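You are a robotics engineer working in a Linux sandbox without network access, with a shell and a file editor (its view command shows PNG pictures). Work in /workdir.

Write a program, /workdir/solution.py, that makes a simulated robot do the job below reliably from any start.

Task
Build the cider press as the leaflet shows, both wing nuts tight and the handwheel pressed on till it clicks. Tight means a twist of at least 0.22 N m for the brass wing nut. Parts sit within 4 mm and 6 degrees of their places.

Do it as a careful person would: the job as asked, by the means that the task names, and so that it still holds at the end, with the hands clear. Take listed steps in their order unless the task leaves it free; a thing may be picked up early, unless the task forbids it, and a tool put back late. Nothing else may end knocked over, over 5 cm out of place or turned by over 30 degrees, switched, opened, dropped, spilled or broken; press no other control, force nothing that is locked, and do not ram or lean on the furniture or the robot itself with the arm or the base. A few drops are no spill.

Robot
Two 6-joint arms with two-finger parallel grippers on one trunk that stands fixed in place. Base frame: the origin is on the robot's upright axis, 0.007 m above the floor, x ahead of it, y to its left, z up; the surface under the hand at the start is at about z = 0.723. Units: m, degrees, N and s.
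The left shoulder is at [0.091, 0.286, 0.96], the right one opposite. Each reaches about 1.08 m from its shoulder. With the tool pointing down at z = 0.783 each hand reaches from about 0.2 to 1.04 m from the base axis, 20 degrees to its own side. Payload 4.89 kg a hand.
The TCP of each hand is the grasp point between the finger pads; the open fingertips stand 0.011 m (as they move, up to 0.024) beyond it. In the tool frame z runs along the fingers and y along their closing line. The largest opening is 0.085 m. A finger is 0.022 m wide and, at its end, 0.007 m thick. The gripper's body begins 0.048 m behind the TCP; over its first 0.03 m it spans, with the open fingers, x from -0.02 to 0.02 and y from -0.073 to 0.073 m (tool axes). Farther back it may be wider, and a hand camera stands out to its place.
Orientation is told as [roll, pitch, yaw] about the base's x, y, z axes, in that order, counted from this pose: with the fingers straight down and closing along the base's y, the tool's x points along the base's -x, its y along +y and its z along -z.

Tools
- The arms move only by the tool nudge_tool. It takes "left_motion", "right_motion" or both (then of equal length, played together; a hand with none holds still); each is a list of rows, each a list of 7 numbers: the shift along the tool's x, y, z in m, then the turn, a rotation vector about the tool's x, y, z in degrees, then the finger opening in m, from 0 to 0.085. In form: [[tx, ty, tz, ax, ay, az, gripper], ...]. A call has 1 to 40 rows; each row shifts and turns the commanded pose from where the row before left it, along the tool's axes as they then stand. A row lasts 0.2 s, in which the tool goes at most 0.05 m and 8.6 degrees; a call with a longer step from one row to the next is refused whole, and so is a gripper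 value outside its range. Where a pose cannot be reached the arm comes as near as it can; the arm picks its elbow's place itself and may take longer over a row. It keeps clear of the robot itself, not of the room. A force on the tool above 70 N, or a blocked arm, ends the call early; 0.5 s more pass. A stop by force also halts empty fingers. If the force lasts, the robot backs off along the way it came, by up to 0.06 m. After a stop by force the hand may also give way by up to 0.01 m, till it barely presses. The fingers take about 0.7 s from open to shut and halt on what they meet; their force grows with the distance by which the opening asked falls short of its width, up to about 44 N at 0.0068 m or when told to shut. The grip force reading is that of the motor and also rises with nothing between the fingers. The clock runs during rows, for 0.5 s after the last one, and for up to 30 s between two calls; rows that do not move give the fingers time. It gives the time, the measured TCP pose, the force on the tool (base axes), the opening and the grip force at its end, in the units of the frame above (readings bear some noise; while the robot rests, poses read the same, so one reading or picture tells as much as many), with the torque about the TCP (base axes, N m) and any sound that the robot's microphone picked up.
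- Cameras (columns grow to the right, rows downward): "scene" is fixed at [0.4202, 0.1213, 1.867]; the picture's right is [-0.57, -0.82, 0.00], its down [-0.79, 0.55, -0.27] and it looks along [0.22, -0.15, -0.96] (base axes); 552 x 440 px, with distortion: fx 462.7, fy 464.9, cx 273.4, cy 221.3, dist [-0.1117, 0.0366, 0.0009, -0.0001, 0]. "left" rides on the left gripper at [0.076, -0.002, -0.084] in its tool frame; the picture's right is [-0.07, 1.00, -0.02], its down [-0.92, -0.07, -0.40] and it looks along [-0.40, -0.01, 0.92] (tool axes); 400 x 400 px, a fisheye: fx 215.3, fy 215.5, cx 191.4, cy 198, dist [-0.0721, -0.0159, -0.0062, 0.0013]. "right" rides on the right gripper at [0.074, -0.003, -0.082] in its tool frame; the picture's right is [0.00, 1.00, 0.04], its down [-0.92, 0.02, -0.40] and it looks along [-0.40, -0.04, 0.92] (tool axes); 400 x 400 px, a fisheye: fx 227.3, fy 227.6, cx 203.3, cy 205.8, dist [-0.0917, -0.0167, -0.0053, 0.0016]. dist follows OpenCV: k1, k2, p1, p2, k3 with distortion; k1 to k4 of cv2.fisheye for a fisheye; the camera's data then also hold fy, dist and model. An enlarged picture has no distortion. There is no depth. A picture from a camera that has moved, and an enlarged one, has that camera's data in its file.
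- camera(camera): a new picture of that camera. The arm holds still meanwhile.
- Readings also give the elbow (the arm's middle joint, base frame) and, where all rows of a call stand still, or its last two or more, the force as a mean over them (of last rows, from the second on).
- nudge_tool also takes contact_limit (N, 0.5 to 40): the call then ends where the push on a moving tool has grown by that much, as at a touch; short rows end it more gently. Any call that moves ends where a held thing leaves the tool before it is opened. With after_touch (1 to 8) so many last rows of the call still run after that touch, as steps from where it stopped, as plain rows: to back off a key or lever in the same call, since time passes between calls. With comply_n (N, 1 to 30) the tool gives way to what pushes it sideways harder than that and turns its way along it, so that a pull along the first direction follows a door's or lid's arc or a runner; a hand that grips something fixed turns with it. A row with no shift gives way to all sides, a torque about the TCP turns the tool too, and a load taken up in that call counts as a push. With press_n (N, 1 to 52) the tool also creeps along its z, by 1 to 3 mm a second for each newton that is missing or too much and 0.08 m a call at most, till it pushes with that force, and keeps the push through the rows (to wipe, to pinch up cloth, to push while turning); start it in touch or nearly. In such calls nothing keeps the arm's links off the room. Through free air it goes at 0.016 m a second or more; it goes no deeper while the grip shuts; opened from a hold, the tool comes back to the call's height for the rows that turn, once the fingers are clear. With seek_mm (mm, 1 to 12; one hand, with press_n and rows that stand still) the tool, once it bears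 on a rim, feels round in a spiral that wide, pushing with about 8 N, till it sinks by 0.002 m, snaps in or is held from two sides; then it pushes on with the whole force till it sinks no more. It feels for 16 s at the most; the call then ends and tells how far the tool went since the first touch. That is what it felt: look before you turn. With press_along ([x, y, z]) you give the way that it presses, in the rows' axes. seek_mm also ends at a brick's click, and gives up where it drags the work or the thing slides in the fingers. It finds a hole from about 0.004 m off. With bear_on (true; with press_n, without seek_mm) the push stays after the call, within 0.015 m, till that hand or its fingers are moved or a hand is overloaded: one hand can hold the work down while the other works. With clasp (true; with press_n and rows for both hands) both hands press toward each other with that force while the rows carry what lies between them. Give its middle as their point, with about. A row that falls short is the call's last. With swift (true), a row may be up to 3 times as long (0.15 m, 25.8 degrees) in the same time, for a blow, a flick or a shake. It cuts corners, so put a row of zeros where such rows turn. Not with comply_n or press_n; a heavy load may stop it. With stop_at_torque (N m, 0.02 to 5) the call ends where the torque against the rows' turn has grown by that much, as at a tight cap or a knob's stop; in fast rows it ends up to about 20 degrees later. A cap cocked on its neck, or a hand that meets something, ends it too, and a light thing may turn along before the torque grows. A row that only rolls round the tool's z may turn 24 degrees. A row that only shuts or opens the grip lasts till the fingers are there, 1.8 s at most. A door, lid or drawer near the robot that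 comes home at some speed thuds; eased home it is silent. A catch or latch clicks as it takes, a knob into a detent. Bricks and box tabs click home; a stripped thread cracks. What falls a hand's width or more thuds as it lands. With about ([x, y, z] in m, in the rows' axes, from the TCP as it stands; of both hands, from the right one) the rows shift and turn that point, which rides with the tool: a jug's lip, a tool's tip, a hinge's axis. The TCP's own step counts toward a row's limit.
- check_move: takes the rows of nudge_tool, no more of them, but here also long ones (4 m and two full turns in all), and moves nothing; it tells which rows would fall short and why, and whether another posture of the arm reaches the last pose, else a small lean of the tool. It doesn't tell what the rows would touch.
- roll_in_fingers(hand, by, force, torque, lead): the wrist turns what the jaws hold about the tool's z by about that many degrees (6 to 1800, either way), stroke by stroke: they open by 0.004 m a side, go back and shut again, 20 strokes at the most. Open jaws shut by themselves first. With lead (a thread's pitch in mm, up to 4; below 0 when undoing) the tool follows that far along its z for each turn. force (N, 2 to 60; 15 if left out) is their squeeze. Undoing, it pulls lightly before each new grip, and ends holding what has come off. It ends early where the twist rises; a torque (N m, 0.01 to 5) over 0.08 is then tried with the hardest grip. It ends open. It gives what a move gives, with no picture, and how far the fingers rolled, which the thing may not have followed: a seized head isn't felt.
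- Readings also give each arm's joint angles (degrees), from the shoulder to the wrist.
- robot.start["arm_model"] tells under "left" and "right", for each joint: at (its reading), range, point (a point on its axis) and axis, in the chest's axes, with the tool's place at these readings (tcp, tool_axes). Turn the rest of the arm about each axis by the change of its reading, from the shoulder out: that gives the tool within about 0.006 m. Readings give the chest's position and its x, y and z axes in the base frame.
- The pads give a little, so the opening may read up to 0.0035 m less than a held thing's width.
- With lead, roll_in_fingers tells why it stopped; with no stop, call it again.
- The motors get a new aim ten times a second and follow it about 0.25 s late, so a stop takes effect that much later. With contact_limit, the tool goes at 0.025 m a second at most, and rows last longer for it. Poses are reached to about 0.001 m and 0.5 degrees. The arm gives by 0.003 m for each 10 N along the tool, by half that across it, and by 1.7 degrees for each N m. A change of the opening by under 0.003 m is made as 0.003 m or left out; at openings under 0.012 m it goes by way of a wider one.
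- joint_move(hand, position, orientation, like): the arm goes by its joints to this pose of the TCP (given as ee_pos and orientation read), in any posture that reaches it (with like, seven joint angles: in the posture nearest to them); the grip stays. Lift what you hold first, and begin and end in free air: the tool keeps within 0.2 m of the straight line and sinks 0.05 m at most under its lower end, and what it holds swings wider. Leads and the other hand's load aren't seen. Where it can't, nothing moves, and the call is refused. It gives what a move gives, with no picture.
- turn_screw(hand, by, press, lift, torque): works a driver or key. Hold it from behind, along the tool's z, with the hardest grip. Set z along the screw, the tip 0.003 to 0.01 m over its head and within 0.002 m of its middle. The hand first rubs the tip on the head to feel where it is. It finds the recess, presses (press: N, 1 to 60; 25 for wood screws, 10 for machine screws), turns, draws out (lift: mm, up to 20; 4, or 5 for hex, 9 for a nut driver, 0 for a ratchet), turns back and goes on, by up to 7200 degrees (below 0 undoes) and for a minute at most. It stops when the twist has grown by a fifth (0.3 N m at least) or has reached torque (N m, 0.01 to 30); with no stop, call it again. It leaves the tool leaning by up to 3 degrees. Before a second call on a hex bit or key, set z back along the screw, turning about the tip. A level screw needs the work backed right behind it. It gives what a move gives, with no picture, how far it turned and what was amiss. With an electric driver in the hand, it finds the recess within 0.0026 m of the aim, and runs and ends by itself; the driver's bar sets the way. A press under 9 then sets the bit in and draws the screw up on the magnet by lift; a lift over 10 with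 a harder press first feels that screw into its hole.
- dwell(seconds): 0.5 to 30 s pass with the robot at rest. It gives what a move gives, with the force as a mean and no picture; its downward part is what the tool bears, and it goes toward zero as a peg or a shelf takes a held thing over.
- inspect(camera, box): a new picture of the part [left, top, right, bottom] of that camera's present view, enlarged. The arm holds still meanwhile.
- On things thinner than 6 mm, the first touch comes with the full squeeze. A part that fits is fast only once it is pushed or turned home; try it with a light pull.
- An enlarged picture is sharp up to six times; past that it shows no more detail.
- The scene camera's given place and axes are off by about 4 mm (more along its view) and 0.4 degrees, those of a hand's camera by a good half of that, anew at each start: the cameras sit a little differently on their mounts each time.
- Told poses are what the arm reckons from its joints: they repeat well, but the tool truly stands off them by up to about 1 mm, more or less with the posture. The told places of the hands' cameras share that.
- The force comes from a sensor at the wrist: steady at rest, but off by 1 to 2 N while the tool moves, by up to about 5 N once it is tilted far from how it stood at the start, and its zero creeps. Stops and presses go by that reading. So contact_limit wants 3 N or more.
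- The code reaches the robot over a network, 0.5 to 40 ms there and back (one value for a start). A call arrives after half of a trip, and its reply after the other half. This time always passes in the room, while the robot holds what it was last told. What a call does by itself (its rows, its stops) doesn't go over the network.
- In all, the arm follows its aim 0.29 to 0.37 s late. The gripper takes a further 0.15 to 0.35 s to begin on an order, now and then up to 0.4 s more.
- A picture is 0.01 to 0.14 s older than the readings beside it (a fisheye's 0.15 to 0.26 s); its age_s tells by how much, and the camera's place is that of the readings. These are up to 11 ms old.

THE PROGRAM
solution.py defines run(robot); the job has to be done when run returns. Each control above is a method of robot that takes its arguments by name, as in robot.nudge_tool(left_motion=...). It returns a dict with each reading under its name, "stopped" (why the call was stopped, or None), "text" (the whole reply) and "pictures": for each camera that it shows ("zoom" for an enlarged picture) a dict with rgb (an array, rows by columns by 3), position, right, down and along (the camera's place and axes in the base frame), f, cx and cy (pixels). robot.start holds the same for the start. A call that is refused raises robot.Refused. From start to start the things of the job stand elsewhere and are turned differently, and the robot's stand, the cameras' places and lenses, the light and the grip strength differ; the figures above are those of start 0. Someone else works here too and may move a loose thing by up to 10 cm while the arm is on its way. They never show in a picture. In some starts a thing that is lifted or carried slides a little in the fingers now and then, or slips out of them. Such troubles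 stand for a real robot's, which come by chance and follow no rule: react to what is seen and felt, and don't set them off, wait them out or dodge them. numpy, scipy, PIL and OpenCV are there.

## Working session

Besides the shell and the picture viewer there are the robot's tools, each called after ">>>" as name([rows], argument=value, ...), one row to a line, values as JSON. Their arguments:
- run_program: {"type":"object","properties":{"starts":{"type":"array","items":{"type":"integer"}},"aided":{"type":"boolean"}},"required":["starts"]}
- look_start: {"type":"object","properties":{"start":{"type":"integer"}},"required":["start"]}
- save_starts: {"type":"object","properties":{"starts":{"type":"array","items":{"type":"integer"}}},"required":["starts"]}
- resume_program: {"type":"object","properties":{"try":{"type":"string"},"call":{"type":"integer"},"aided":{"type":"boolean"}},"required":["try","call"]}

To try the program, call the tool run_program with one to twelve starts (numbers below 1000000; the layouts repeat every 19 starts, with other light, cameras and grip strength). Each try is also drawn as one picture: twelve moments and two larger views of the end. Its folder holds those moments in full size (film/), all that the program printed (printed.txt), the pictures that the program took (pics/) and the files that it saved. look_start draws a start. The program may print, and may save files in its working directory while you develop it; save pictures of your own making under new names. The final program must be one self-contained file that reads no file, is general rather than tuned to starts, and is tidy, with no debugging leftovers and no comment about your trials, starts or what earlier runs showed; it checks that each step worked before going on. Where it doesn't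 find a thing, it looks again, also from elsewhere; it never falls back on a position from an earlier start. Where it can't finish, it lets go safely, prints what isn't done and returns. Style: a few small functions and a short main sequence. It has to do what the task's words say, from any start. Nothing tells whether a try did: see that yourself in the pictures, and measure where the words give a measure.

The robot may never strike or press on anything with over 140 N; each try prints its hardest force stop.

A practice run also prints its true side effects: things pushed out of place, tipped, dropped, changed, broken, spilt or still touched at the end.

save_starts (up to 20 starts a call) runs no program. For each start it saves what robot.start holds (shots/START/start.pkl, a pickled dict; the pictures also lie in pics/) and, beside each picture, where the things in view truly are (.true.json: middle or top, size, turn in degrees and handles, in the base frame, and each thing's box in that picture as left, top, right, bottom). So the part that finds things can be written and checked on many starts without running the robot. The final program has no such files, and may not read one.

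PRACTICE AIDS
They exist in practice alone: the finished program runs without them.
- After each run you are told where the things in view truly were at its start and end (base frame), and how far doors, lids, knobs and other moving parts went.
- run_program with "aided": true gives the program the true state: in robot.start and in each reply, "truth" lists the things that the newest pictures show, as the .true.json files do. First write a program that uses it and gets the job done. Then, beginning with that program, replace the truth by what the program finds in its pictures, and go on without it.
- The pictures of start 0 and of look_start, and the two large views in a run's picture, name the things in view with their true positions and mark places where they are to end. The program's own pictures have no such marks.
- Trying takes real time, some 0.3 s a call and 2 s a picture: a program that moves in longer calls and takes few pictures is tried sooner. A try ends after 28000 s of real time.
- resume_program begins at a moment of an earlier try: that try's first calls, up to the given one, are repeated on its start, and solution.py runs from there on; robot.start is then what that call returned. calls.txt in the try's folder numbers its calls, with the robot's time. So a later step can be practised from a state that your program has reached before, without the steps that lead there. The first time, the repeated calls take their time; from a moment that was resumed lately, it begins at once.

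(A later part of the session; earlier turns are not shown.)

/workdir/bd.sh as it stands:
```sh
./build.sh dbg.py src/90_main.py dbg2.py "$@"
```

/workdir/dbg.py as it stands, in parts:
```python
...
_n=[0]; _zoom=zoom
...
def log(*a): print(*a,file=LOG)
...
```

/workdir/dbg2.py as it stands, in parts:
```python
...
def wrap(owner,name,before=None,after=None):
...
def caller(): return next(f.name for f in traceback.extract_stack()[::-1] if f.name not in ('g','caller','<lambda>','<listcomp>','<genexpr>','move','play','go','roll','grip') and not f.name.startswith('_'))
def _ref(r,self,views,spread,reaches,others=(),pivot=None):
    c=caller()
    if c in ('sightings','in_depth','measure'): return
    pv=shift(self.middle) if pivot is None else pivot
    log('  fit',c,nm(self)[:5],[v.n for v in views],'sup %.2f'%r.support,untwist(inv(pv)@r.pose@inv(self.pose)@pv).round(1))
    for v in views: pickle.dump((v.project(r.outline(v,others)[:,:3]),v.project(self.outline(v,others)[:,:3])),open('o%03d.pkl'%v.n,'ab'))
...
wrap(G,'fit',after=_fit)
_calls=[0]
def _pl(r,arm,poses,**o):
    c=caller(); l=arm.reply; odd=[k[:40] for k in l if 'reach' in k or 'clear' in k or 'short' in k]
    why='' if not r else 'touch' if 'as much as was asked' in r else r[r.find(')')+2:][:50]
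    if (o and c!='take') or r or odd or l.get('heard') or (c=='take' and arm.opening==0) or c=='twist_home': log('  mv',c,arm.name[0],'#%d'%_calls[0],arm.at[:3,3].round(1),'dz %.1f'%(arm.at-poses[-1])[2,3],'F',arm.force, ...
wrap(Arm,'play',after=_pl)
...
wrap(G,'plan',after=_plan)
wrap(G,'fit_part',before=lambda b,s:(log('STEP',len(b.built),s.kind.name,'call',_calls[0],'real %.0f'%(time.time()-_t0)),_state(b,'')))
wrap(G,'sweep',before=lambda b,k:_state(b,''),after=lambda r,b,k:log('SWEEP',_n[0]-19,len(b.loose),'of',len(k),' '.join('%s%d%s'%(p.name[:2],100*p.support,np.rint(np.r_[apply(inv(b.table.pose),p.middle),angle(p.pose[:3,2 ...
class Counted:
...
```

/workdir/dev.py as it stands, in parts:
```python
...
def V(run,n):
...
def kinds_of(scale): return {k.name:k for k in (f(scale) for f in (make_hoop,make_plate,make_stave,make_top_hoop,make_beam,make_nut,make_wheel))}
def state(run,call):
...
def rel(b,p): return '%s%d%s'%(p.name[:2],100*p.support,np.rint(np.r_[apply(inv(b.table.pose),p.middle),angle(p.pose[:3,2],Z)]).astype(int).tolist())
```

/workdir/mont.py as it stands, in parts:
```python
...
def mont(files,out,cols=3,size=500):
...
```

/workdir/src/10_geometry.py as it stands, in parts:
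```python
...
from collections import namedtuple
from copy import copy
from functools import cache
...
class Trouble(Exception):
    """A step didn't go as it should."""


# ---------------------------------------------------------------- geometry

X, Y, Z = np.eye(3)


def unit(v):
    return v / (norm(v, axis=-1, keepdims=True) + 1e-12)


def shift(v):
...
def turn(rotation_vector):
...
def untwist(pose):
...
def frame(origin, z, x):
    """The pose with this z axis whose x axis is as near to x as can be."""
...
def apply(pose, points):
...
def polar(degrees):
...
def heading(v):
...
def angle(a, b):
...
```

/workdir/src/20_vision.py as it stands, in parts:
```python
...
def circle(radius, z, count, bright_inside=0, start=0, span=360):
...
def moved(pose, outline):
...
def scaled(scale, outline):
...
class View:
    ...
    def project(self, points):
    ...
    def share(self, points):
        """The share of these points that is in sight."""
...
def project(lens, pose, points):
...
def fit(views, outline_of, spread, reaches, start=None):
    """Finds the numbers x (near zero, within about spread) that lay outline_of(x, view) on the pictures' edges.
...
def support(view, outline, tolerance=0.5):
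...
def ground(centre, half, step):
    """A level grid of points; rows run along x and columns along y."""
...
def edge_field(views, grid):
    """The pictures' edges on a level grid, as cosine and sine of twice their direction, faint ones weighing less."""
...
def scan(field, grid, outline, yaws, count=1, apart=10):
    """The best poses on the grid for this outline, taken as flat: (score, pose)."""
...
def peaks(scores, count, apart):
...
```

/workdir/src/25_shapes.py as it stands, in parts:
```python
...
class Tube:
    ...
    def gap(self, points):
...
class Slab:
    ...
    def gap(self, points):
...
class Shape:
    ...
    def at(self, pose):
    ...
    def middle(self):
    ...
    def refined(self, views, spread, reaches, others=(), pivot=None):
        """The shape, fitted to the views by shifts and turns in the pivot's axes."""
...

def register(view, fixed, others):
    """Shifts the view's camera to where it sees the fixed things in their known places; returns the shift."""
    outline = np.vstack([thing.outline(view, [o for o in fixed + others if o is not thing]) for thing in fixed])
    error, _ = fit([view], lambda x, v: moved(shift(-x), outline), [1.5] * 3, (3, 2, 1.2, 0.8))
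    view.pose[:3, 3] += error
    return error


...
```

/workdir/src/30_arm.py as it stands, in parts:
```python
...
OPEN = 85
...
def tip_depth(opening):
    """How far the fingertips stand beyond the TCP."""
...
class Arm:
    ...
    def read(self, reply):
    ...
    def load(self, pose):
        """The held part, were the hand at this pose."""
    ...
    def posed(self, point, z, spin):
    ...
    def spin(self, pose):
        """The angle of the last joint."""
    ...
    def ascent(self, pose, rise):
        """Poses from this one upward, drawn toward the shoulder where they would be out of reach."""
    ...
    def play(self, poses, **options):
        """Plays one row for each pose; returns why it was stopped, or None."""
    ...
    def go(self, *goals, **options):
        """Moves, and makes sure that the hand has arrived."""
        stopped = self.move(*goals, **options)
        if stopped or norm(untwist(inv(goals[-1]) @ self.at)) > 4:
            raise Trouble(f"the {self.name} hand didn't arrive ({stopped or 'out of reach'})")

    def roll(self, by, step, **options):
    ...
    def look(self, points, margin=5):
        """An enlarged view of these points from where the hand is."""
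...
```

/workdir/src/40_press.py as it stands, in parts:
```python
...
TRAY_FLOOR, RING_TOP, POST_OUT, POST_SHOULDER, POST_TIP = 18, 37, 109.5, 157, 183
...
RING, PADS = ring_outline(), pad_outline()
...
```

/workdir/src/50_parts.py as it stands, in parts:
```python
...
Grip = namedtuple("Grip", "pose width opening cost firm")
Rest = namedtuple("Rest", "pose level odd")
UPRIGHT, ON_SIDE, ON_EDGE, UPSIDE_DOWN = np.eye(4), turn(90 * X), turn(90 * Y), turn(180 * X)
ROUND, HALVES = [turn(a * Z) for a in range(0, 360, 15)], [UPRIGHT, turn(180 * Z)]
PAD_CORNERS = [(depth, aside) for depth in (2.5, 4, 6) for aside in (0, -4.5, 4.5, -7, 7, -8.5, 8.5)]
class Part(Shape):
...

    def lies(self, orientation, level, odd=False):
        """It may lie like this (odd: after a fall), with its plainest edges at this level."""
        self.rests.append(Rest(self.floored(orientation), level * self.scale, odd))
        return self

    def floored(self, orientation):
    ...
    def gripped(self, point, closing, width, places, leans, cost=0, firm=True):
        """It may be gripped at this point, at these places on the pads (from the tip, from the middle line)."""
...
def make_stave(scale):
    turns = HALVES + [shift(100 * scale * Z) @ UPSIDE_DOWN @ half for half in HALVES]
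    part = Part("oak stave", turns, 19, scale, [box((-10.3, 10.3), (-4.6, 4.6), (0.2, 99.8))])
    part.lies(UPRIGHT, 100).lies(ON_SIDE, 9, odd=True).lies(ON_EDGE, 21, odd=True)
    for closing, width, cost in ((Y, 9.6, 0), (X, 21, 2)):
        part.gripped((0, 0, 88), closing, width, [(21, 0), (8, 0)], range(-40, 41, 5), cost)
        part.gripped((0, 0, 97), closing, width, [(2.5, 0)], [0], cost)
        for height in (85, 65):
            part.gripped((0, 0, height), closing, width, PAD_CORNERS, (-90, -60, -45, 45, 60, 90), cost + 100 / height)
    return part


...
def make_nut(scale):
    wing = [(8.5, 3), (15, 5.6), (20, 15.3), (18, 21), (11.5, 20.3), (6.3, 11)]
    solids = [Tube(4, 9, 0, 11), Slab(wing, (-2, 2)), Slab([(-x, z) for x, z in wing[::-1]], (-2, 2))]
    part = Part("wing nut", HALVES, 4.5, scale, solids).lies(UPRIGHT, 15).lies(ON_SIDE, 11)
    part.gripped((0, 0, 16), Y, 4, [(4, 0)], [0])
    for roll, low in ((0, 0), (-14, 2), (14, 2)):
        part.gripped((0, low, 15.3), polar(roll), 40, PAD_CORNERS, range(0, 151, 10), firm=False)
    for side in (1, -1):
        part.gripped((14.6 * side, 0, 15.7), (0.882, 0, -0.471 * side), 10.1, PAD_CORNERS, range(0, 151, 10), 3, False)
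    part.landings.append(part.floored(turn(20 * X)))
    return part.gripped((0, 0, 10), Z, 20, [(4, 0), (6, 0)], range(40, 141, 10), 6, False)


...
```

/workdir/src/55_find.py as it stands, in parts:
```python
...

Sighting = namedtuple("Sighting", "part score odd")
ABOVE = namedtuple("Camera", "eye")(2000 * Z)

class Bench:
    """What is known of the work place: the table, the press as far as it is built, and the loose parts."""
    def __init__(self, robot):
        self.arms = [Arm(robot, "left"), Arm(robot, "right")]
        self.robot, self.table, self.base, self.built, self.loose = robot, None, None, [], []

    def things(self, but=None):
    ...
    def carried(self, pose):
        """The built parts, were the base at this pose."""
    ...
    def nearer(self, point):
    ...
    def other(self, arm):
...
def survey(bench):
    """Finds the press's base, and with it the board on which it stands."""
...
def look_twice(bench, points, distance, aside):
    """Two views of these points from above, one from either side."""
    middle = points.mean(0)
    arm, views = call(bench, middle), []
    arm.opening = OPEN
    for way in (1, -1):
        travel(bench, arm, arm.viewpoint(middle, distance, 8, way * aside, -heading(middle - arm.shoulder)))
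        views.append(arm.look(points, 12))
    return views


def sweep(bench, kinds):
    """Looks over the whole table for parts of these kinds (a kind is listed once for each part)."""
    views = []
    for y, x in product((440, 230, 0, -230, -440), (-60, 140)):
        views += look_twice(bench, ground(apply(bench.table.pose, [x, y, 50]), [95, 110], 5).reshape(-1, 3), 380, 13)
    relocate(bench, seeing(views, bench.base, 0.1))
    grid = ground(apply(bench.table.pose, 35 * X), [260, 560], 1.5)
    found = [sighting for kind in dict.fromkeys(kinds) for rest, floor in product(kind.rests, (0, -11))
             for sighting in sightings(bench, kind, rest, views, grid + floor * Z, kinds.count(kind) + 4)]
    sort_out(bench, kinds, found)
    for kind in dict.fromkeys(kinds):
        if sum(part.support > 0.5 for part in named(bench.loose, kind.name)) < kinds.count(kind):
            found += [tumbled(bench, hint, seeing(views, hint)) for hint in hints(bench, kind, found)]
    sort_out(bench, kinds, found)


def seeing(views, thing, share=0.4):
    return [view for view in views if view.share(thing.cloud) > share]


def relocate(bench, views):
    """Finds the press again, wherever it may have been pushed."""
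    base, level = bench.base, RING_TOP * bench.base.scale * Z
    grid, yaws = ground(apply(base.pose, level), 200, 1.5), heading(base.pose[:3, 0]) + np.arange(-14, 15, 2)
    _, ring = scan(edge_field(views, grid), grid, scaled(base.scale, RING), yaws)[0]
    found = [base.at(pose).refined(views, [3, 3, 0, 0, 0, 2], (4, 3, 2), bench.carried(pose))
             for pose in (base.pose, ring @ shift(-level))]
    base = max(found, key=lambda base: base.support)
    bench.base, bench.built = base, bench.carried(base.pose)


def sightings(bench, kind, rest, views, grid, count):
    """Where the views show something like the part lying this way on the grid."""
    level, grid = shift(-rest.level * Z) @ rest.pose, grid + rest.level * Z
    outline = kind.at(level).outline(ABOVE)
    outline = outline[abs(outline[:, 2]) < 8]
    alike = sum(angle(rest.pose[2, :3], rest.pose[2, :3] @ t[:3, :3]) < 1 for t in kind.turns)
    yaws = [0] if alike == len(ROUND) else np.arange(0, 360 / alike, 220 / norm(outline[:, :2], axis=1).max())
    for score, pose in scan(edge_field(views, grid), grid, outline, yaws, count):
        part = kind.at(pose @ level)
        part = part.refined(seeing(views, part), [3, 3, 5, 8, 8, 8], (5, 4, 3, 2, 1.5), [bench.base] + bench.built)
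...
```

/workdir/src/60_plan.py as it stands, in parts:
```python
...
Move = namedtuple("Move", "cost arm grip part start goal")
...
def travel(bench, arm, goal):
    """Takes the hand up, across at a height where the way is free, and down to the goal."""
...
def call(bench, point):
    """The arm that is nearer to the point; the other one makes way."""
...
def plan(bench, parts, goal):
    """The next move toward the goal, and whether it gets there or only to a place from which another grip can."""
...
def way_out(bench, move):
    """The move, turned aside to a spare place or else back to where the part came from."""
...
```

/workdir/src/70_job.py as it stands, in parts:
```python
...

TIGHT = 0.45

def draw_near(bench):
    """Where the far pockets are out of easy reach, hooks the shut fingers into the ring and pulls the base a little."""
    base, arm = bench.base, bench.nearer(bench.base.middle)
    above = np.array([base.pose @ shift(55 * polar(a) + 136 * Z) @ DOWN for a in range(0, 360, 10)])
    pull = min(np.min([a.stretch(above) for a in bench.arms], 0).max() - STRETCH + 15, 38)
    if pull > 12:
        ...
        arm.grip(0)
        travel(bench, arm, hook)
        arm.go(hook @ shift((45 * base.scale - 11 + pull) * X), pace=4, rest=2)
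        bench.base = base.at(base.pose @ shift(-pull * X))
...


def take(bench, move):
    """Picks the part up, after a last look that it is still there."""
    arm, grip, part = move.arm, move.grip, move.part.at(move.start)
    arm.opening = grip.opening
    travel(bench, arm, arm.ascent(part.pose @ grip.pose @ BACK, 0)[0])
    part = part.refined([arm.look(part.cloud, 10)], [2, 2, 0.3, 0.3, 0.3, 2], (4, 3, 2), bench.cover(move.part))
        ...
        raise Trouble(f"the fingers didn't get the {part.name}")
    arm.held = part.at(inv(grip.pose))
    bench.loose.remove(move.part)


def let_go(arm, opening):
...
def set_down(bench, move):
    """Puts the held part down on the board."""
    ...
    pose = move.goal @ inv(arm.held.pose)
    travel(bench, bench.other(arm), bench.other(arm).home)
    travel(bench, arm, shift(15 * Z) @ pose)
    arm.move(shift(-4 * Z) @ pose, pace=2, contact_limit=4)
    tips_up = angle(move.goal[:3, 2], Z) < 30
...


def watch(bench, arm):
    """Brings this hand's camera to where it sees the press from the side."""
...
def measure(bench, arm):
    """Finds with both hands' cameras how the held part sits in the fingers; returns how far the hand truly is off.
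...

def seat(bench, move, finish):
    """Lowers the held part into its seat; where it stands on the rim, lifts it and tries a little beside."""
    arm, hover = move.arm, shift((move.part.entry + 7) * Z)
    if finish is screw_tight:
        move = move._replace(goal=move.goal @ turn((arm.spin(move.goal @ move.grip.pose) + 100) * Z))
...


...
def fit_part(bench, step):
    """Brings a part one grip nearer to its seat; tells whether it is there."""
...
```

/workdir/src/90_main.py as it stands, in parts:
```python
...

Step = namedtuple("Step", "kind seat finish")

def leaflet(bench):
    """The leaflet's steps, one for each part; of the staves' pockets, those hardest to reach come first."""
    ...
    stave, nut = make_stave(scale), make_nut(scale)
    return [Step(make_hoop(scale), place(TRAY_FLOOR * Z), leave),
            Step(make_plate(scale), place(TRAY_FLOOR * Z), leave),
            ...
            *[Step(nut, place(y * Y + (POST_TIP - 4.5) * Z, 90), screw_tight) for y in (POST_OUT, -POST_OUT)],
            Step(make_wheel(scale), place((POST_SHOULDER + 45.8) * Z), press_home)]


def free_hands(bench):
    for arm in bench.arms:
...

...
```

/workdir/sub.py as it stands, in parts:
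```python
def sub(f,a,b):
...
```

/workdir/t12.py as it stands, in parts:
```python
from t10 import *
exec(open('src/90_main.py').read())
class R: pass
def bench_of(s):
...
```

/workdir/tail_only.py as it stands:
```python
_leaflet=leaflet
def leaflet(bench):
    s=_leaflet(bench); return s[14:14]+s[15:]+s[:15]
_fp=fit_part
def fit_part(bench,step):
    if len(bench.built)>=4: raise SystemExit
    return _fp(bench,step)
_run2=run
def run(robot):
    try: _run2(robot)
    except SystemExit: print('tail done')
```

```bash
cd /workdir
python3 - <<'EOF'
from sub import sub
sub('src/30_arm.py','''        stopped = self.move(*goals, **options)
        if stopped or norm(untwist(inv(goals[-1]) @ self.at)) > 4:
            raise Trouble(f"the {self.name} hand didn't arrive ({stopped or 'out of reach'})")
''','''        for way in (goals, goals[-1:]):
            if stopped := self.move(*way, **options):
                raise Trouble(f"the {self.name} hand was {stopped}")
            if norm(untwist(inv(goals[-1]) @ self.at)) < 3:
                return
        raise Trouble(f"the {self.name} hand didn't arrive")
''')
sub('src/50_parts.py','''    for roll, low in ((0, 0), (-14, 2), (14, 2)):
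        part.gripped((0, low, 15.3), polar(roll), 40, PAD_CORNERS, range(0, 151, 10), firm=False)
''','''    part.gripped((0, 0, 15.3), X, 40, PAD_CORNERS, range(0, 151, 10), 5, False)
''')
sub('src/50_parts.py','range(0, 151, 10), 3, False','range(0, 151, 10), 0, False')
sub('src/50_parts.py','Rest = namedtuple("Rest", "pose level odd")','Rest = namedtuple("Rest", "pose level")')
sub('src/50_parts.py','''    def lies(self, orientation, level, odd=False):
        """It may lie like this (odd: after a fall), with its plainest edges at this level."""
        self.rests.append(Rest(self.floored(orientation), level * self.scale, odd))''','''    def lies(self, orientation, level):
        """It may lie like this, with its plainest edges at this level."""
        self.rests.append(Rest(self.floored(orientation), level * self.scale))''')
sub('src/50_parts.py','.lies(ON_SIDE, 9, odd=True).lies(ON_EDGE, 21, odd=True)','.lies(ON_SIDE, 9).lies(ON_EDGE, 21)')

s=open('src/55_find.py').read()
s=s.replace('Sighting = namedtuple("Sighting", "part score odd")\n','')
s=s.replace('''        self.robot, self.table, self.base, self.built, self.loose = robot, None, None, [], []
''','''        self.robot, self.table, self.base = robot, None, None
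        self.built, self.loose, self.doubted = [], [], []
''')
s=s.replace("views.append(arm.look(points, 12))","views.append(arm.look(points, 16))")
a=s.index('def sweep(')
s=s[:a]+'''def sweep(bench, kinds):
    """Looks over the whole table for parts of these kinds (a kind is listed once for each part)."""
    views = []
    for y, x in product((440, 230, 0, -230, -440), (-60, 140)):
        views += look_twice(bench, ground(apply(bench.table.pose, [x, y, 50]), [90, 105], 5).reshape(-1, 3), 380, 13)
    relocate(bench, seeing(views, bench.base, 0.1))
    bench.table = bench.table.refined(views, [3, 3, 0, 0, 0, 0.5], (5, 3, 2), bench.things(), bench.table.pose)
    found = [settled(bench, part, views) for part in bench.loose]
    for floors, berth in (((0, -11), 6), ((0, -11), 6), ((0, 20), 0)):
        for kind in sort_out(bench, kinds, found):
            for rest, floor in product(kind.rests, floors):
                found += sightings(bench, kind, rest, views, floor, berth, kinds.count(kind) + 4)
    for kind in sort_out(bench, kinds, found):
        found += [tumbled(bench, hint, seeing(views, hint)) for hint in hints(bench, kind, found)]
    sort_out(bench, kinds, found)


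def seeing(views, thing, share=0.4):
    return [view for view in views if view.share(thing.cloud) > share]


def named(parts, name):
    return [part for part in parts if part.name == name]


def well_seen(parts):
    return [part for part in parts if part.support > 0.55]


def relocate(bench, views):
    """Finds the press again, wherever it may have been pushed."""
    base, level = bench.base, RING_TOP * bench.base.scale * Z
    grid, yaws = ground(apply(base.pose, level), 200, 1.5), heading(base.pose[:3, 0]) + np.arange(-14, 15, 2)
    _, ring = scan(edge_field(views, grid), grid, scaled(base.scale, RING), yaws)[0]
    found = [base.at(pose).refined(views, [3, 3, 0, 0, 0, 2], (4, 3, 2), bench.carried(pose))
             for pose in (base.pose, ring @ shift(-level))]
    base = max(found, key=lambda base: base.support)
    if base.support > 0.4:
        bench.base, bench.built = base, bench.carried(base.pose)


def settled(bench, part, views):
    """The part as the views show it; it counts for less where a closer look has already found nothing."""
    part = part.refined(seeing(views, part), [3, 3, 5, 10, 10, 10], (5, 4, 3, 2, 1.5), [bench.base] + bench.built)
    part.support -= 0.15 * sum(norm(part.middle - other.middle) < 10 for other in named(bench.doubted, part.name))
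    return part


def sightings(bench, kind, rest, views, floor, berth, count):
    """Where the views show something like the part lying this way, at least the berth away from known things."""
    level = shift(-rest.level * Z) @ rest.pose
    grid = ground(apply(bench.table.pose, [35, 0, floor + rest.level]), [260, 560], 1.5)
    known = np.vstack([thing.cloud for thing in [bench.base] + bench.built + well_seen(bench.loose)])
    clear = cKDTree(known[:, :2]).query(grid[..., :2], distance_upper_bound=berth)[0] >= berth
    outline = kind.at(level).outline(ABOVE)
    outline = outline[abs(outline[:, 2]) < 8]
    alike = sum(angle(rest.pose[2, :3], rest.pose[2, :3] @ t[:3, :3]) < 1 for t in kind.turns)
    yaws = [0] if alike == len(ROUND) else np.arange(0, 360 / alike, 220 / norm(outline[:, :2], axis=1).max())
    places = scan(edge_field(views, grid) * clear, grid, outline, yaws, count)
    return [settled(bench, kind.at(pose @ level), views) for score, pose in places if score > 0.2]


def sort_out(bench, kinds, found):
    """Takes the best sightings that don't stand in each other as the loose parts; returns the kinds that fall short."""
    bench.loose, lying = [], lambda part: abs(part.pose[2, 2]) < 0.9
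    for part in sorted(found, key=lambda part: 0.1 * lying(part) - part.support):
        if part.support > 0.45 and len(named(bench.loose, part.name)) < len(named(kinds, part.name)):
            grounded = -6 < bench.table.gap(part.cloud, 60).min() < 60
            if grounded and not any(clash(part, thing) for thing in bench.things() + [bench.table] * int(lying(part))):
                bench.loose.append(part)
    return [kind for kind in dict.fromkeys(kinds) if len(named(well_seen(bench.loose), kind.name)) < kinds.count(kind)]


def clash(part, thing):
    return (np.mean(thing.gap(part.cloud + 3 * Z) < 0.5) > 0.2 or np.sum(part.gap(thing.cloud - 3 * Z) < -1.5) > 10
            or norm(part.middle - thing.middle) < 1.8 * part.half.min())


def hints(bench, kind, found):
    """Poor sightings of this kind, in places where no well seen part lies."""
    places = []
    for part in sorted(named(found, kind.name), key=lambda part: -part.support):
        if all(thing.gap(part.cloud).mean() > 10 for thing in well_seen(bench.loose) + bench.built + places):
            places.append(part)
    return places[:6]


def tumbled(bench, hint, views):
    """The best sighting of the part lying any way up near the hint."""
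    size, found = norm(hint.half), [hint]
    grid = ground(np.zeros(3), 1.8 * size, size / 30)
    rolls = [0] if len(hint.turns) == len(ROUND) else range(0, 180, 20)
    lies = [turn(tip * X) @ turn(roll * Z) @ shift(-hint.centre) for tip in range(10, 180, 20) for roll in rolls]
    outlines = [hint.at(lie).outline(ABOVE) for lie in lies]
    for view in sorted(views, key=lambda view: -view.share(hint.middle + grid.reshape(-1, 3)))[:2]:
        plane = frame(hint.middle, view.eye - hint.middle, X)
        field = edge_field([view], apply(plane, grid))
        guesses = [(*scan(field, grid, outline, range(0, 360, 10))[0], lie) for outline, lie in zip(outlines, lies)]
        for _, pose, lie in sorted(guesses, key=lambda guess: -guess[0])[:6]:
            found.append(in_depth(bench, hint.at(plane @ pose @ lie), view, views))
    return max(found, key=lambda part: part.support)


def in_depth(bench, part, view, views):
    """Moves a part that one view shows along its line of sight till the other views show it too."""
    part = part.refined([view], [3, 3, 3, 8, 8, 8], (3, 2), [bench.base] + bench.built)
    outlines = [(v, part.outline(v)) for v in views]
    lifts = [shift(way * unit(view.eye - part.middle)) for way in range(-20, 41, 2)]
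    lift = max(lifts, key=lambda lift: sum(support(v, moved(lift, outline), 1) for v, outline in outlines))
    return settled(bench, part.at(lift @ part.pose), views)


def examine(bench, part):
    """Takes a closer look at a loose part."""
    views, cover = look_twice(bench, part.cloud, 260, 22), bench.cover(part) + [bench.table]
    nearby = [part] + [part.at(shift(7 * polar(a)) @ part.pose) for a in range(0, 360, 60)]
    seen = max((p.refined(views, [3, 3, 3, 8, 8, 8], (4, 3, 2, 1.5), cover) for p in nearby), key=lambda p: p.support)
    if seen.support < 0.45:
        bench.doubted.append(part)
        raise Trouble(f"the {part.name} isn't where it was")
    bench.loose[bench.loose.index(part)] = seen
    return seen


'''
open('src/55_find.py','w').write(s)

s=open('src/70_job.py').read()
s=s.replace("TIGHT = 0.45","TIGHT = 0.4")
s=s.replace("        arm.go(hook @ shift((45 * base.scale - 11 + pull) * X), pace=4, rest=2)","        arm.move(hook @ shift((45 * base.scale - 11 + pull) * X), pace=4, rest=2)")
a=s.index('def seat(')
s=s[:a]+'''def seat(bench, move):
    """Lowers the held part into its seat; where it stands on the rim, lifts it and tries a little beside."""
    arm, hover, threaded = move.arm, shift((move.part.entry + 7) * Z), move.part.name == "wing nut"
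    goal = move.goal @ turn(threaded * (arm.spin(move.goal @ move.grip.pose) + 100) * Z)
    travel(bench, arm, arm.ascent(hover @ goal @ inv(arm.held.pose), 8)[-1])
    watch(bench, bench.other(arm))
    for attempt in range(10):
        error = measure(bench, arm)
        pose = shift(0.55 * attempt ** 0.5 * polar(137.5 * attempt)) @ inv(error) @ goal @ inv(arm.held.pose)
        arm.go(hover @ pose, pace=8, rest=2)
        arm.go(hover @ pose)
        arm.move(shift(-8 * Z) @ pose, pace=2, contact_limit=5)
        if threaded:
            arm.play([arm.aim] * 3, press_n=5, comply_n=1.5)
            arm.roll(180, 10, press_n=4, comply_n=1.5, stop_at_torque=0.12)
        if arm.at[2, 3] < pose[2, 3] + min(4, move.part.entry / 2):
            return let_go(arm, move.grip.opening)
        arm.go(shift(5 * Z) @ arm.aim, hover @ pose, pace=8)
    raise Trouble(f"the {move.part.name} doesn't go in")


def carry(bench, step):
    """Brings a part one grip nearer to its seat; tells whether it is there."""
    goal, parts = bench.base.pose @ step.seat, named(bench.loose, step.kind.name)
    if not parts:
        raise Trouble(f"no {step.kind.name} is in sight")
    part = plan(bench, parts, goal)[0].part if len(parts) > 1 else parts[0]
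    move, final = plan(bench, [examine(bench, part)], goal)
    take(bench, move)
    bench.loose.remove(move.part)
    try:
        (seat if final else set_down)(bench, move)
    finally:
        if move.arm.held:
            set_down(bench, way_out(bench, move))
    return final


def press_views(bench):
    """Views of the whole press from both hands; they also tell whether its base has crept."""
    views = []
    for arm in bench.arms:
        watch(bench, arm)
    for arm in bench.arms:
        views.append(arm.look(np.vstack([bench.base.cloud, apply(bench.base.pose, 250 * Z)])))
    relocate(bench, views)
    for view in views:
        register(view, bench.base, bench.cover(bench.base))
    return views


def seated(bench, step, views, least):
    """The step's part, if at least this share of its level edges shows in its seat."""
    plays = [UPRIGHT] if step.kind.name != "wing nut" else [
        shift(-z * Z) @ turn(a * Z) for z in (1, 4, 7) for a in range(0, 180, 15)]
    parts = [step.kind.at(bench.base.pose @ step.seat @ play) for play in plays]
    cover = [thing for thing in bench.cover() if norm(thing.middle - parts[0].middle) > 10]
    part = max((p.refined(views, [0.7, 0.7, 1, 1, 1, 3], (3, 2), cover) for p in parts), key=lambda p: p.support)
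    outlines = [part.outline(view, cover) for view in views]
    part.support = np.mean([support(view, edges[abs(edges[:, 5]) < 0.9]) for view, edges in zip(views, outlines)])
    return part if part.support >= least else None


def tighten(bench, nut):
    """Turns the wing nut down its stud, half a turn with each grip, till it is tight."""
    grip, arm = nut.grips[0], bench.nearer(nut.middle)
    start = min(nut.pose @ nut.turns, key=lambda pose: abs(arm.spin(pose @ grip.pose) + 75))
    take(bench, Move(0, arm, grip, nut, start, start))
    axis = lambda: apply(arm.at, 30 * Z) + 0.1 * arm.force
    for stroke in range(20):
        before, by = axis(), min(80 - arm.spin(arm.aim), 180)
        giving = {"press_n": 4, "comply_n": 1.5} if stroke < 2 else {"comply_n": 1.5} if stroke < 4 else {}
        if arm.roll(by, 10 if stroke < 7 else 5, stop_at_torque=0.12, **giving) and twist_home(arm):
            return let_go(arm, 20)
        centre = (before + axis()) / 2
        again = frame([*centre[:2], arm.at[2, 3] - 0.3 * (stroke >= 2)], -Z, -arm.at[:3, 0])
        arm.held = None
        if arm.spin(arm.aim) > 10:
            arm.grip(52)
            arm.roll(-180, 22)
            arm.go(again)
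            arm.grip(0)
    raise Trouble("the wing nut doesn't get tight")


def twist_home(arm):
    """Turns on in small steps till the twist, read at rest, says tight."""
    while arm.spin(arm.aim) < 165:
        arm.play([arm.aim @ turn(2.5 * Z)] * 3)
        if abs(arm.torque[2]) > TIGHT:
            return True
    return False


def press_home(bench, wheel):
    """Presses on the handwheel's middle with shut fingers till it clicks."""
    top = apply(wheel.pose, 24 * wheel.scale * Z)
    arm, clicked = call(bench, top), False
    pose = arm.posed(top + tip_depth(0) * Z, -Z, 0)
    arm.grip(0)
    travel(bench, arm, shift(15 * Z) @ pose)
    arm.move(shift(-5 * Z) @ pose, pace=2, contact_limit=5)
    for force in (15, 25, 35, 45, 52, 52):
        clicked = "snap" in arm.reply.get("heard", "")
        arm.play([arm.aim] * 6, press_n=force)
        if clicked:
            break
    arm.aim = arm.at
    arm.move(*arm.ascent(arm.at, 40))
    if not clicked:
        raise Trouble("the handwheel doesn't click")


'''
s=s.replace('''    arm.held = part.at(inv(grip.pose))
    bench.loose.remove(move.part)
''','''    arm.held = part.at(inv(grip.pose))
''').replace('''    arm.opening = grip.opening
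    travel(bench, arm, arm.ascent(part''','''    travel(bench, bench.other(arm), bench.other(arm).home)
    arm.opening = grip.opening
    travel(bench, arm, arm.ascent(part''')
open('src/70_job.py','w').write(s)

sub('src/25_shapes.py','''def register(view, fixed, others):
    """Shifts the view's camera to where it sees the fixed things in their known places; returns the shift."""
    outline = np.vstack([thing.outline(view, [o for o in fixed + others if o is not thing]) for thing in fixed])
    error, _ = fit([view], lambda x, v: moved(shift(-x), outline), [1.5] * 3, (3, 2, 1.2, 0.8))
    view.pose[:3, 3] += error
    return error
''','''def register(view, thing, others):
    """Shifts the view's camera to where it sees the thing in its known place."""
    outline = thing.outline(view, others)
    view.pose[:3, 3] += fit([view], lambda x, v: moved(shift(-x), outline), [1.5] * 3, (3, 2, 1.2, 0.8))[0]
''')
s=open('src/90_main.py').read()
s=s.replace('"kind seat finish")','"kind seat fasten", defaults=[None])').replace(", leave)",")").replace("screw_tight","tighten").replace("45.8) * Z","47.8) * Z")
a=s.index('def free_hands(')
s=s[:a]+'''def fit_part(bench, step, count):
    """Does one step; with fewer than this count of its parts lying about, one may be in the seat already."""
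    part = len(named(bench.loose, step.kind.name)) < count and seated(bench, step, press_views(bench), 0.55)
    if not part and any(carry(bench, step) for _ in range(5)):
        part = seated(bench, step, press_views(bench), 0.25)
    if not part:
        raise Trouble(f"the {step.kind.name} isn't in its place")
    if step.fasten:
        step.fasten(bench, part)
    bench.built.append(part)


def free_hands(bench):
    """Lowers what a hand still holds till it rests, and lets go."""
    for arm in bench.arms:
        if arm.held:
            arm.move(shift((bench.table.pose - arm.aim)[2, 3] * Z) @ arm.aim, pace=5, contact_limit=4)
        if arm.opening < OPEN:
            let_go(arm, min(arm.width + 12, OPEN))


def build(bench, steps):
    """Works the steps off the list; after a mishap it looks over the table anew."""
    for _ in range(12):
        with reported():
            sweep(bench, [step.kind for step in steps])
            while steps:
                fit_part(bench, steps[0], sum(step.kind is steps[0].kind for step in steps))
                steps.pop(0)
            return
        free_hands(bench)


def run(robot):
    bench = Bench(robot)
    with reported():
        survey(bench)
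        steps = leaflet(bench)
        with reported():
            draw_near(bench)
        build(bench, steps)
        print("Not done: " + ", ".join(step.kind.name for step in steps) if steps else "The press is built.")
    for arm in bench.arms:
        with reported():
            travel(bench, arm, arm.home)
'''
open('src/90_main.py','w').write(s)
sub('src/10_geometry.py','''    """A step didn't go as it should."""
''','''    """A step didn't go as it should."""


@contextmanager
def reported():
    """Prints a trouble and goes on after the block."""
    try:
        yield
    except Trouble as trouble:
        print("Trouble:", trouble)
''')
sub('src/10_geometry.py','from copy import copy','from contextlib import contextmanager\nfrom copy import copy')
EOF
cat t12.py; grep -n "left the tool" runs/019_start0/log.txt | head -3 | cut -c1-400
```

```text
from t10 import *
exec(open('src/90_main.py').read())
class R: pass
def bench_of(s):
    B,sc,views,tr=load(s); r=R(); r.start=pickle.load(open('shots/0/start.pkl','rb')); b=Bench(r)
    b.base,b.table=make_base(sc).at(B),make_table(sc).at(B); steps=leaflet(b)
    import dev
    try: b.loose=[next(st.kind for st in steps if st.kind.name==n).at(p) for n,p in L(f'v/loose{s}')]
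    except Exception:
        it=iter([views]+[[]]*20); dev.look_twice=lambda *a:next(it); t=time.time(); sweep(b,[st.kind for st in steps]); print('sweep %.0f s'%(time.time()-t),len(b.loose),[int(100*p.support) for p in b.loose[-4:]],[(int(100*p.support),apply(inv(B),p.middle).round(),90-angle(p.pose[:3,:3].T,Z).round()) for p in named(b.loose,'wing nut')])
        pickle.dump([(p.name,p.pose) for p in b.loose],open(f'v/loose{s}.pkl','wb'))
    above = np.array([B @ shift(55 * polar(a) + 136 * Z) @ DOWN for a in range(0, 360, 10)])
    pull = min(np.min([a.stretch(above) for a in b.arms], 0).max() - STRETCH + 15, 38)
    if pull>12: b.base=b.base.at(B@shift(-pull*X))
    return b,steps
def desc(m): 
    a,c=m.start@m.grip.pose,m.goal@m.grip.pose
    return '%s%s c%.0f w%d t%.0f/%.0f'%(m.part.name[:2],m.arm.name[0].upper(),m.cost,m.grip.width,angle(a[:3,2],-Z),angle(c[:3,2],-Z))
if __name__=='__main__':
  for s in map(int,sys.argv[1:]):
    b,steps=bench_of(s); out=[]
    for st in steps:
        for k in range(4):
            t=time.time()
            try: m,final=plan(b,named(b.loose,st.kind.name),b.base.pose@st.seat)
            except (Trouble,IndexError) as e: out.append('FAIL '+str(e)); break
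            out+=[] if m.cost<10 and final else [desc(m)+('' if final else ' REST')+(' %.0fs'%(time.time()-t) if time.time()-t>2 else '')]; b.loose.remove(m.part); (b.built if final else b.loose).append(m.part.at(frame(m.goal[:3,3],Z,m.goal[:3,0]) if angle(m.goal[:3,2],Z)<30 else m.goal))
            if final: break
    print(s,b.base.pose[:2,3].round(),' | '.join(out),flush=True)
32:  mv travel l #113 [665.7 122.  850.7] dz 69.0 F [ 1.  -0.2 -0.1] Tz -0.01 w 0.0  the held thing left the tool; the commanded pose  thud
33:TROUBLE the left hand didn't arrive (stopped in row 26 (left hand): the held thing left the tool; the commanded pose is now the measured one)
57:  mv travel r #229 [ 659.4 -144.2  869.9] dz -103.2 F [ 0.3 -0.4 -0.6] Tz -0.01 w 0.0  the held thing left the tool; the commanded pose  
```

```bash
cd /workdir && python3 - <<'EOF'
s=open('dbg2.py').read()
a=s.index("def _ref("); b=s.index("_calls=[0]")
s=s[:a]+'''def _ov(v,o): pickle.dump((v.project(o[:,:3]),0),open('o%03d.pkl'%v.n,'ab'))
def _ref(r,self,views,spread,reaches,others=(),pivot=None):
    c=caller()
    if c not in ('take','sweep'): return
    pv=shift(self.middle) if pivot is None else pivot
    log('  fit',c,views[0].n,'sup %.2f'%r.support,untwist(inv(pv)@r.pose@inv(self.pose)@pv).round(1)[[0,1,5]])
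    if c=='take': _ov(views[0],r.outline(views[0],others))
wrap(Shape,'refined',after=_ref)
_last=[0]
wrap(G,'look_twice',after=lambda r,*a:_last.__setitem__(0,r))
def _ex(r,b,p):
    log('  exam',_n[0]-1,'sup %.2f'%r.support,(r.middle-p.middle).round(1),'tilt %.0f'%angle(r.pose[:3,2],Z))
    for v in _last[0]: _ov(v,r.outline(v,b.cover(r)))
wrap(G,'examine',after=_ex)
_b=[0]
wrap(G,'relocate',before=lambda b,v:_b.__setitem__(0,b.base.pose),after=lambda r,b,v:log('  base sup %.2f'%b.base.support,untwist(inv(_b[0])@b.base.pose).round(1)[[0,1,5]]))
_seated=seated
def seated(b,step,views,least):
    p=_seated(b,step,views,0); log('  seated',views[0].n,p.name[:5],'sup %.2f/%.2f'%(p.support,least),untwist(inv(b.base.pose@step.seat)@p.pose).round(1))
    for v in views: _ov(v,p.outline(v,b.cover()))
    return p if p.support>=least else None
_h=[None]
def _m0(b,a):
    _h[0]=a.held and a.held.pose
    if a.held: pickle.dump((a.name,a.held.name,a.held.pose,a.width,_calls[0]),open('m%03d.pkl'%(_n[0]+1),'wb'))
_v=[]
wrap(Arm,'look',after=lambda v,*a:(_v.append(v),_v.__delitem__(slice(0,-2))))
def _m1(e,b,a):
    o=a.load(a.at).outline(_v[0],b.cover()); _ov(_v[0],o); _ov(_v[1],a.load(a.at).outline(_v[1],b.cover()))
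    log('  meas',_n[0]-1,'err',e[:3,3].round(1),'held',untwist(a.held.pose@inv(_h[0])).round(1),'%.2f'%support(_v[0],o))
wrap(G,'measure',before=_m0,after=_m1)
_print=print
def print(*a): log('TROUBLE' if a[0]=='Trouble:' else 'PRINT',*a[a[0]=='Trouble:':]); a[0]=='Trouble:' or _print(*a)
'''+s[b:]
s=s.replace("wrap(G,'fit_part',before=lambda b,s:","wrap(G,'carry',before=lambda b,s:")
s=s.replace("or c=='twist_home'","or (c=='twist_home' and abs(arm.torque[2])>.38)")
s=s.replace("for p in b.loose)))","for p in b.loose[::-1] if p.support<.62 or angle(p.pose[:3,2],Z)>15 or p.name[0]=='w')))")
open('dbg2.py','w').write(s)
open('tail_only.py','w').write('''_leaflet=leaflet
def leaflet(bench):
    s=_leaflet(bench); return s[15:]+s[:15]
_fp=fit_part
def fit_part(bench,*a):
    if len(bench.built)>=4: raise SystemExit
    return _fp(bench,*a)
_run2=run
def run(robot):
    try: _run2(robot)
    except SystemExit: print('tail done')
''')
EOF
./bd.sh; cat > t16.py <<'EOF'
# t16.py RUN CALL FIRSTVIEW : offline re-sweep
from dev import *
import dev,time
exec(open('src/90_main.py').read())
def resweep(run,call,n0):
    b=state(run,call); views=[V(run,n) for n in range(n0,n0+20)]
    names=[s.kind.name for s in leaflet(b)]
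    for p in b.built: names.remove(p.name)
    it=iter([views]+[[]]*20); dev.look_twice=lambda *a:next(it); t=time.time(); T=b.table.pose; sweep(b,[b.K[n] for n in names])
    print(run,'%.0f s'%(time.time()-t),len(b.loose),'of',len(names),'table',untwist(inv(T)@b.table.pose)[[0,1,5]],'%.2f'%b.table.support,[rel(b,p) for p in b.loose if p.support<.62 or p.name[0]=='w' or abs(p.pose[2,2])<.95]); return b,views
if __name__=='__main__': resweep(sys.argv[1],int(sys.argv[2]),int(sys.argv[3]))
EOF
export OMP_NUM_THREADS=1; ls runs/019_start0/s*.pkl | tr '\n' ' '; (python3 t16.py 019_start4 209 54; python3 t16.py 019_start10 153 67; python3 t16.py 019_start0 166 70) & (rm -f v/loose*.pkl; python3 t12.py 3 10); wait
```

```text
runs/019_start0/s025.pkl runs/019_start0/s066.pkl runs/019_start0/s091.pkl runs/019_start0/s104.pkl runs/019_start0/s115.pkl runs/019_start0/s156.pkl runs/019_start0/s166.pkl runs/019_start0/s208.pkl runs/019_start0/s220.pkl runs/019_start0/s231.pkl runs/019_start0/s273.pkl runs/019_start0/s356.pkl runs/019_start0/s358.pkl runs/019_start0/s401.pkl runs/019_start0/s405.pkl 019_start4 11 s 17 of 17 table [-1.18 -0.19  0.24] 0.49 ['wi63[68, -152, 11, 2]', 'bl61[136, 453, 11, 6]']
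019_start10 77 s 18 of 18 table [-0.9   0.05 -0.03] 0.52 ['wi74[-64, 382, 10, 1]', 'st61[0, -437, 5, 8]', 'oa61[-83, -303, 49, 2]', 'wi45[-198, 274, 12, 5]']
sweep 99 s 19 [59, 57, 57, 48] [(57, array([-113.,  382.,    9.]), array([12., 78.,  2.])), (48, array([51., 12., 51.]), array([ 69., -20.,  -4.]))]
3 [749.  76.] blL c11 w3 t1/0 | oaL c11 w21 t0/0 REST 15s | wiL c20 w10 t34/37 REST 4s | FAIL no hand can get at the wing nut
019_start0 84 s 18 of 18 table [-0.44  3.74 -0.21] 0.50 ['wi73[-70, -449, -5, 90]', 'wi46[-55, 103, 5, 91]']
sweep 30 s 19 [61, 59, 58, 58] [(72, array([-54., 443.,  -2.]), array([-6., 84.,  1.])), (58, array([  20., -180.,    8.]), array([ 0., 88.,  2.]))]
10 [771. -60.] blL c12 w3 t6/0 | oaR c10 w9 t6/0 | stR c11 w17 t8/0 | scR c14 w26 t10/10 | wiR c25 w10 t8/61 REST 3s | wiR c14 w40 t0/0 REST | wiL c26 w10 t8/61 REST 3s | wiL c14 w40 t0/0 REST
```

```bash
cd /workdir && cat >> dev.py <<'EOF'
def crops(views,point,half=45,most=4):
    out=[]
    for v in views:
        u,w=v.project(point[None])[0]
        if 5<u<395 and 5<w<395:
            h=half*v.lens['f']/norm(point-v.eye); out.append(cv2.resize(cv2.getRectSubPix(np.asarray(v.lens['rgb'])[:,:,::-1].copy(),(int(2*h),int(2*h)),(float(u),float(w))),(300,300),interpolation=cv2.INTER_CUBIC))
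    return (out+[np.zeros((300,300,3),np.uint8)]*most)[:most]
EOF
cat > t17.py <<'EOF'
from t10 import *
ims=[]
B,sc,views,tr=load(3); ims+=crops(views,apply(B,[-113,382,9]),most=2)+crops(views,apply(B,[-85,-420,5]),half=70,most=2)
b=state('019_start10',153); ims+=crops([V('019_start10',n) for n in range(67,87)],apply(b.table.pose,[14,-186,12]))
b=state('019_start0',166); ims+=crops([V('019_start0',n) for n in range(70,90)],apply(b.table.pose,[-55,103,5]))
mont(ims,'v/m.png',4,280)
EOF
python3 t17.py
```

```text
(no output)
```

View /workdir/v/m.png

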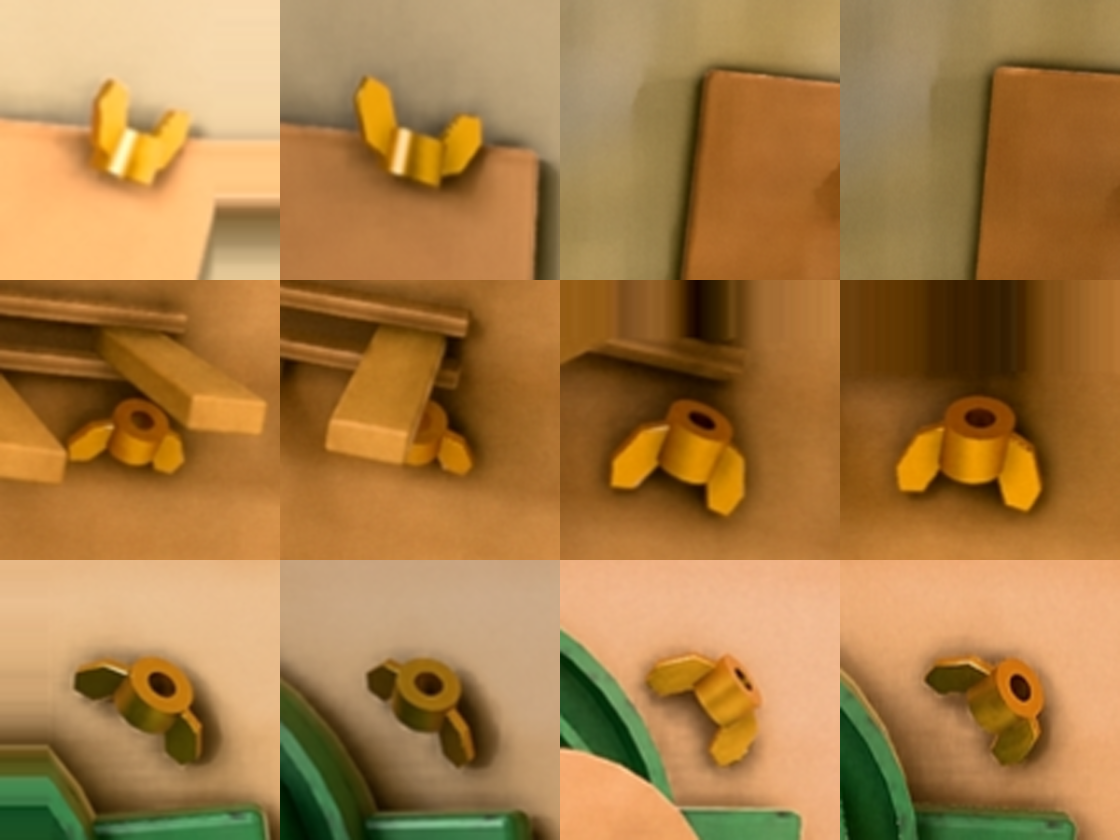

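```bash
cd /workdir && cat t13.py; cat > t17.py <<'EOF'
from t10 import *
import dev
def test(b,views,at):
    k=b.K['wing nut']; hint=k.at(b.table.pose@shift(at)@k.rests[1].pose); vs=seeing(views,hint); t=time.time()
    _d=dev.in_depth; out=[]
    def d(bench,part,view,views):
        r=_d(bench,part,view,views); p1=part.refined([view],[3,3,3,8,8,8],(3,2)); out.append('%s>%d>%s'%(rel(b,part)[3:],100*p1.support,rel(b,r))); return r
    dev.in_depth=d; r=tumbled(b,hint,vs); dev.in_depth=_d; print(rel(b,r),len(vs),'%.1fs'%(time.time()-t),[round(float(support(v,r.outline(v))),2) for v in vs]); print('   ',*out)
test(state('019_start10',153),[V('019_start10',n) for n in range(67,87)],[14,-186,0])
test(state('019_start0',166),[V('019_start0',n) for n in range(70,90)],[-55,103,0])
EOF
OMP_NUM_THREADS=1 python3 t17.py
```

```text
from t12 import *
for s in (1,13,3):
    b,steps=bench_of(s); B,sc,views,tr=load(s); C=np.array([1000*np.array(x['centre']) for x in tr if 'stave' in x['name']])
    M=np.array([p.middle for p in named(b.loose,'oak stave')]); miss=[c for c in C if norm(M-c,axis=1).min()>8]
    print(s,'missed',[apply(inv(B),c).round() for c in miss],'false',[(apply(inv(B),p.middle).round(),round(angle(p.pose[:3,2],Z))) for p in named(b.loose,'oak stave') if norm(C-p.middle,axis=1).min()>8])
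    k=steps[2 if miss else -2].kind
    for r in k.rests[:1+(not miss)]:
      for q,p in sightings(b,k,r,views,ground(apply(B,35*X),[260,560],1.5),15 if miss else 5):
        if not miss or min(norm(p.middle-c) for c in miss)<15: print('  ',round(q,2),round(p.support,2),untwist(inv(B)@p.pose),[getattr(t,'name','fix') for t in b.things()+[b.table] if clash(p,t)])
b,steps=bench_of(3); sheet('017_start3',range(13,33,2),5,380)
wi64[22, -186, 7, 125] 4 10.5s [0.73, 0.47, 0.62, 0.76]
    [22, -187, 10, 120]>75>wi64[22, -186, 7, 125] [22, -187, 10, 117]>60>wi64[22, -186, 7, 125] [22, -187, 10, 80]>50>wi43[24, -184, 2, 82] [23, -187, 11, 47]>52>wi37[19, -191, 21, 48] [23, -187, 11, 43]>53>wi35[24, -184, 1, 46] [20, -187, 10, 80]>48>wi37[23, -183, -2, 70] [20, -192, 11, 107]>43>wi35[22, -194, -2, 102] [12, -201, 9, 95]>39>wi39[0, -198, 42, 88] [14, -196, 9, 99]>39>wi40[3, -194, 40, 99] [-4, -184, 2, 72]>53>wi37[-3, -183, -8, 75] [2, -189, 5, 57]>37>wi42[0, -187, 12, 61] [-5, -192, 2, 90]>40>wi39[-5, -192, -1, 84]
wi65[-54, 106, 9, 123] 4 10.2s [0.67, 0.91, 0.6, 0.43]
    [-55, 105, 10, 128]>70>wi63[-54, 106, 9, 124] [-55, 104, 10, 128]>74>wi64[-54, 106, 9, 124] [-53, 105, 10, 109]>54>wi63[-54, 106, 9, 123] [-53, 105, 10, 109]>46>wi43[-53, 105, 9, 112] [-54, 104, 9, 109]>58>wi65[-54, 106, 9, 123] [-55, 106, 11, 128]>64>wi55[-54, 106, 9, 123] [-54, 105, 8, 128]>95>wi65[-54, 106, 9, 123] [-54, 106, 8, 131]>96>wi65[-54, 106, 9, 123] [-53, 104, 9, 110]>97>wi65[-54, 106, 9, 123] [-50, 115, 3, 83]>42>wi44[-52, 112, 1, 78] [-53, 106, 8, 114]>95>wi64[-54, 106, 9, 123] [-50, 115, 3, 64]>54>wi42[-52, 114, 4, 66]
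```

```bash
cd /workdir && cat > t17.py <<'EOF'
from t12 import *
import dev
b3,_=bench_of(3); b3.loose=[p for p in b3.loose if p.name!='wing nut' or p.middle[1]>300]; b3.K=kinds_of(b3.base.scale)
ims=[]
for b,views in ((b3,load(3)[2]),(state('019_start10',195),[V('019_start10',n) for n in range(67,87)]),(state('019_start0',208),[V('019_start0',n) for n in range(70,90)])):
    grid=ground(apply(b.table.pose,[35,0,6]),[260,560],1.5)
    for v in views:
        for t in b.things():
            r=int(6*v.lens['f']/380)
            for u,w in v.project(t.cloud).clip(-999,999).astype(int): cv2.circle(v.clear,(int(u),int(w)),r,0,-1)
    f=edge_field(views,grid); bl=lambda a:cv2.GaussianBlur(a,(0,0),7)
    c=bl(norm(f,axis=0))-np.hypot(bl(f[0]),bl(f[1]))
    print([(round(float(s),2),apply(inv(b.table.pose),grid[cell])[:2].round().tolist()) for s,cell in peaks(c,8,25)])
    ims+=[cv2.cvtColor((np.vstack([norm(f,axis=0),2*c]).clip(0,1)*255).astype(np.uint8),cv2.COLOR_GRAY2BGR)]
mont(ims,'v/m.png',3,520)
EOF
OMP_NUM_THREADS=1 python3 t17.py
```

```text
[(0.66, [83.0, -409.0]), (0.64, [267.0, -542.0]), (0.62, [-67.0, 326.0]), (0.62, [-9.0, -324.0]), (0.61, [-107.0, -411.0]), (0.58, [256.0, 102.0]), (0.58, [220.0, 234.0]), (0.56, [185.0, -407.0])]
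[(0.77, [27.0, -170.0]), (0.69, [27.0, -212.0]), (0.67, [89.0, -410.0]), (0.65, [84.0, 398.0]), (0.63, [75.0, 95.0]), (0.56, [181.0, -406.0]), (0.56, [270.0, -66.0]), (0.54, [129.0, -403.0])]
[(0.66, [-61.0, 338.0]), (0.63, [89.0, -437.0]), (0.6, [283.0, 144.0]), (0.59, [79.0, 101.0]), (0.55, [-164.0, -494.0]), (0.53, [128.0, -442.0]), (0.52, [259.0, 260.0]), (0.51, [-59.0, -171.0])]
```

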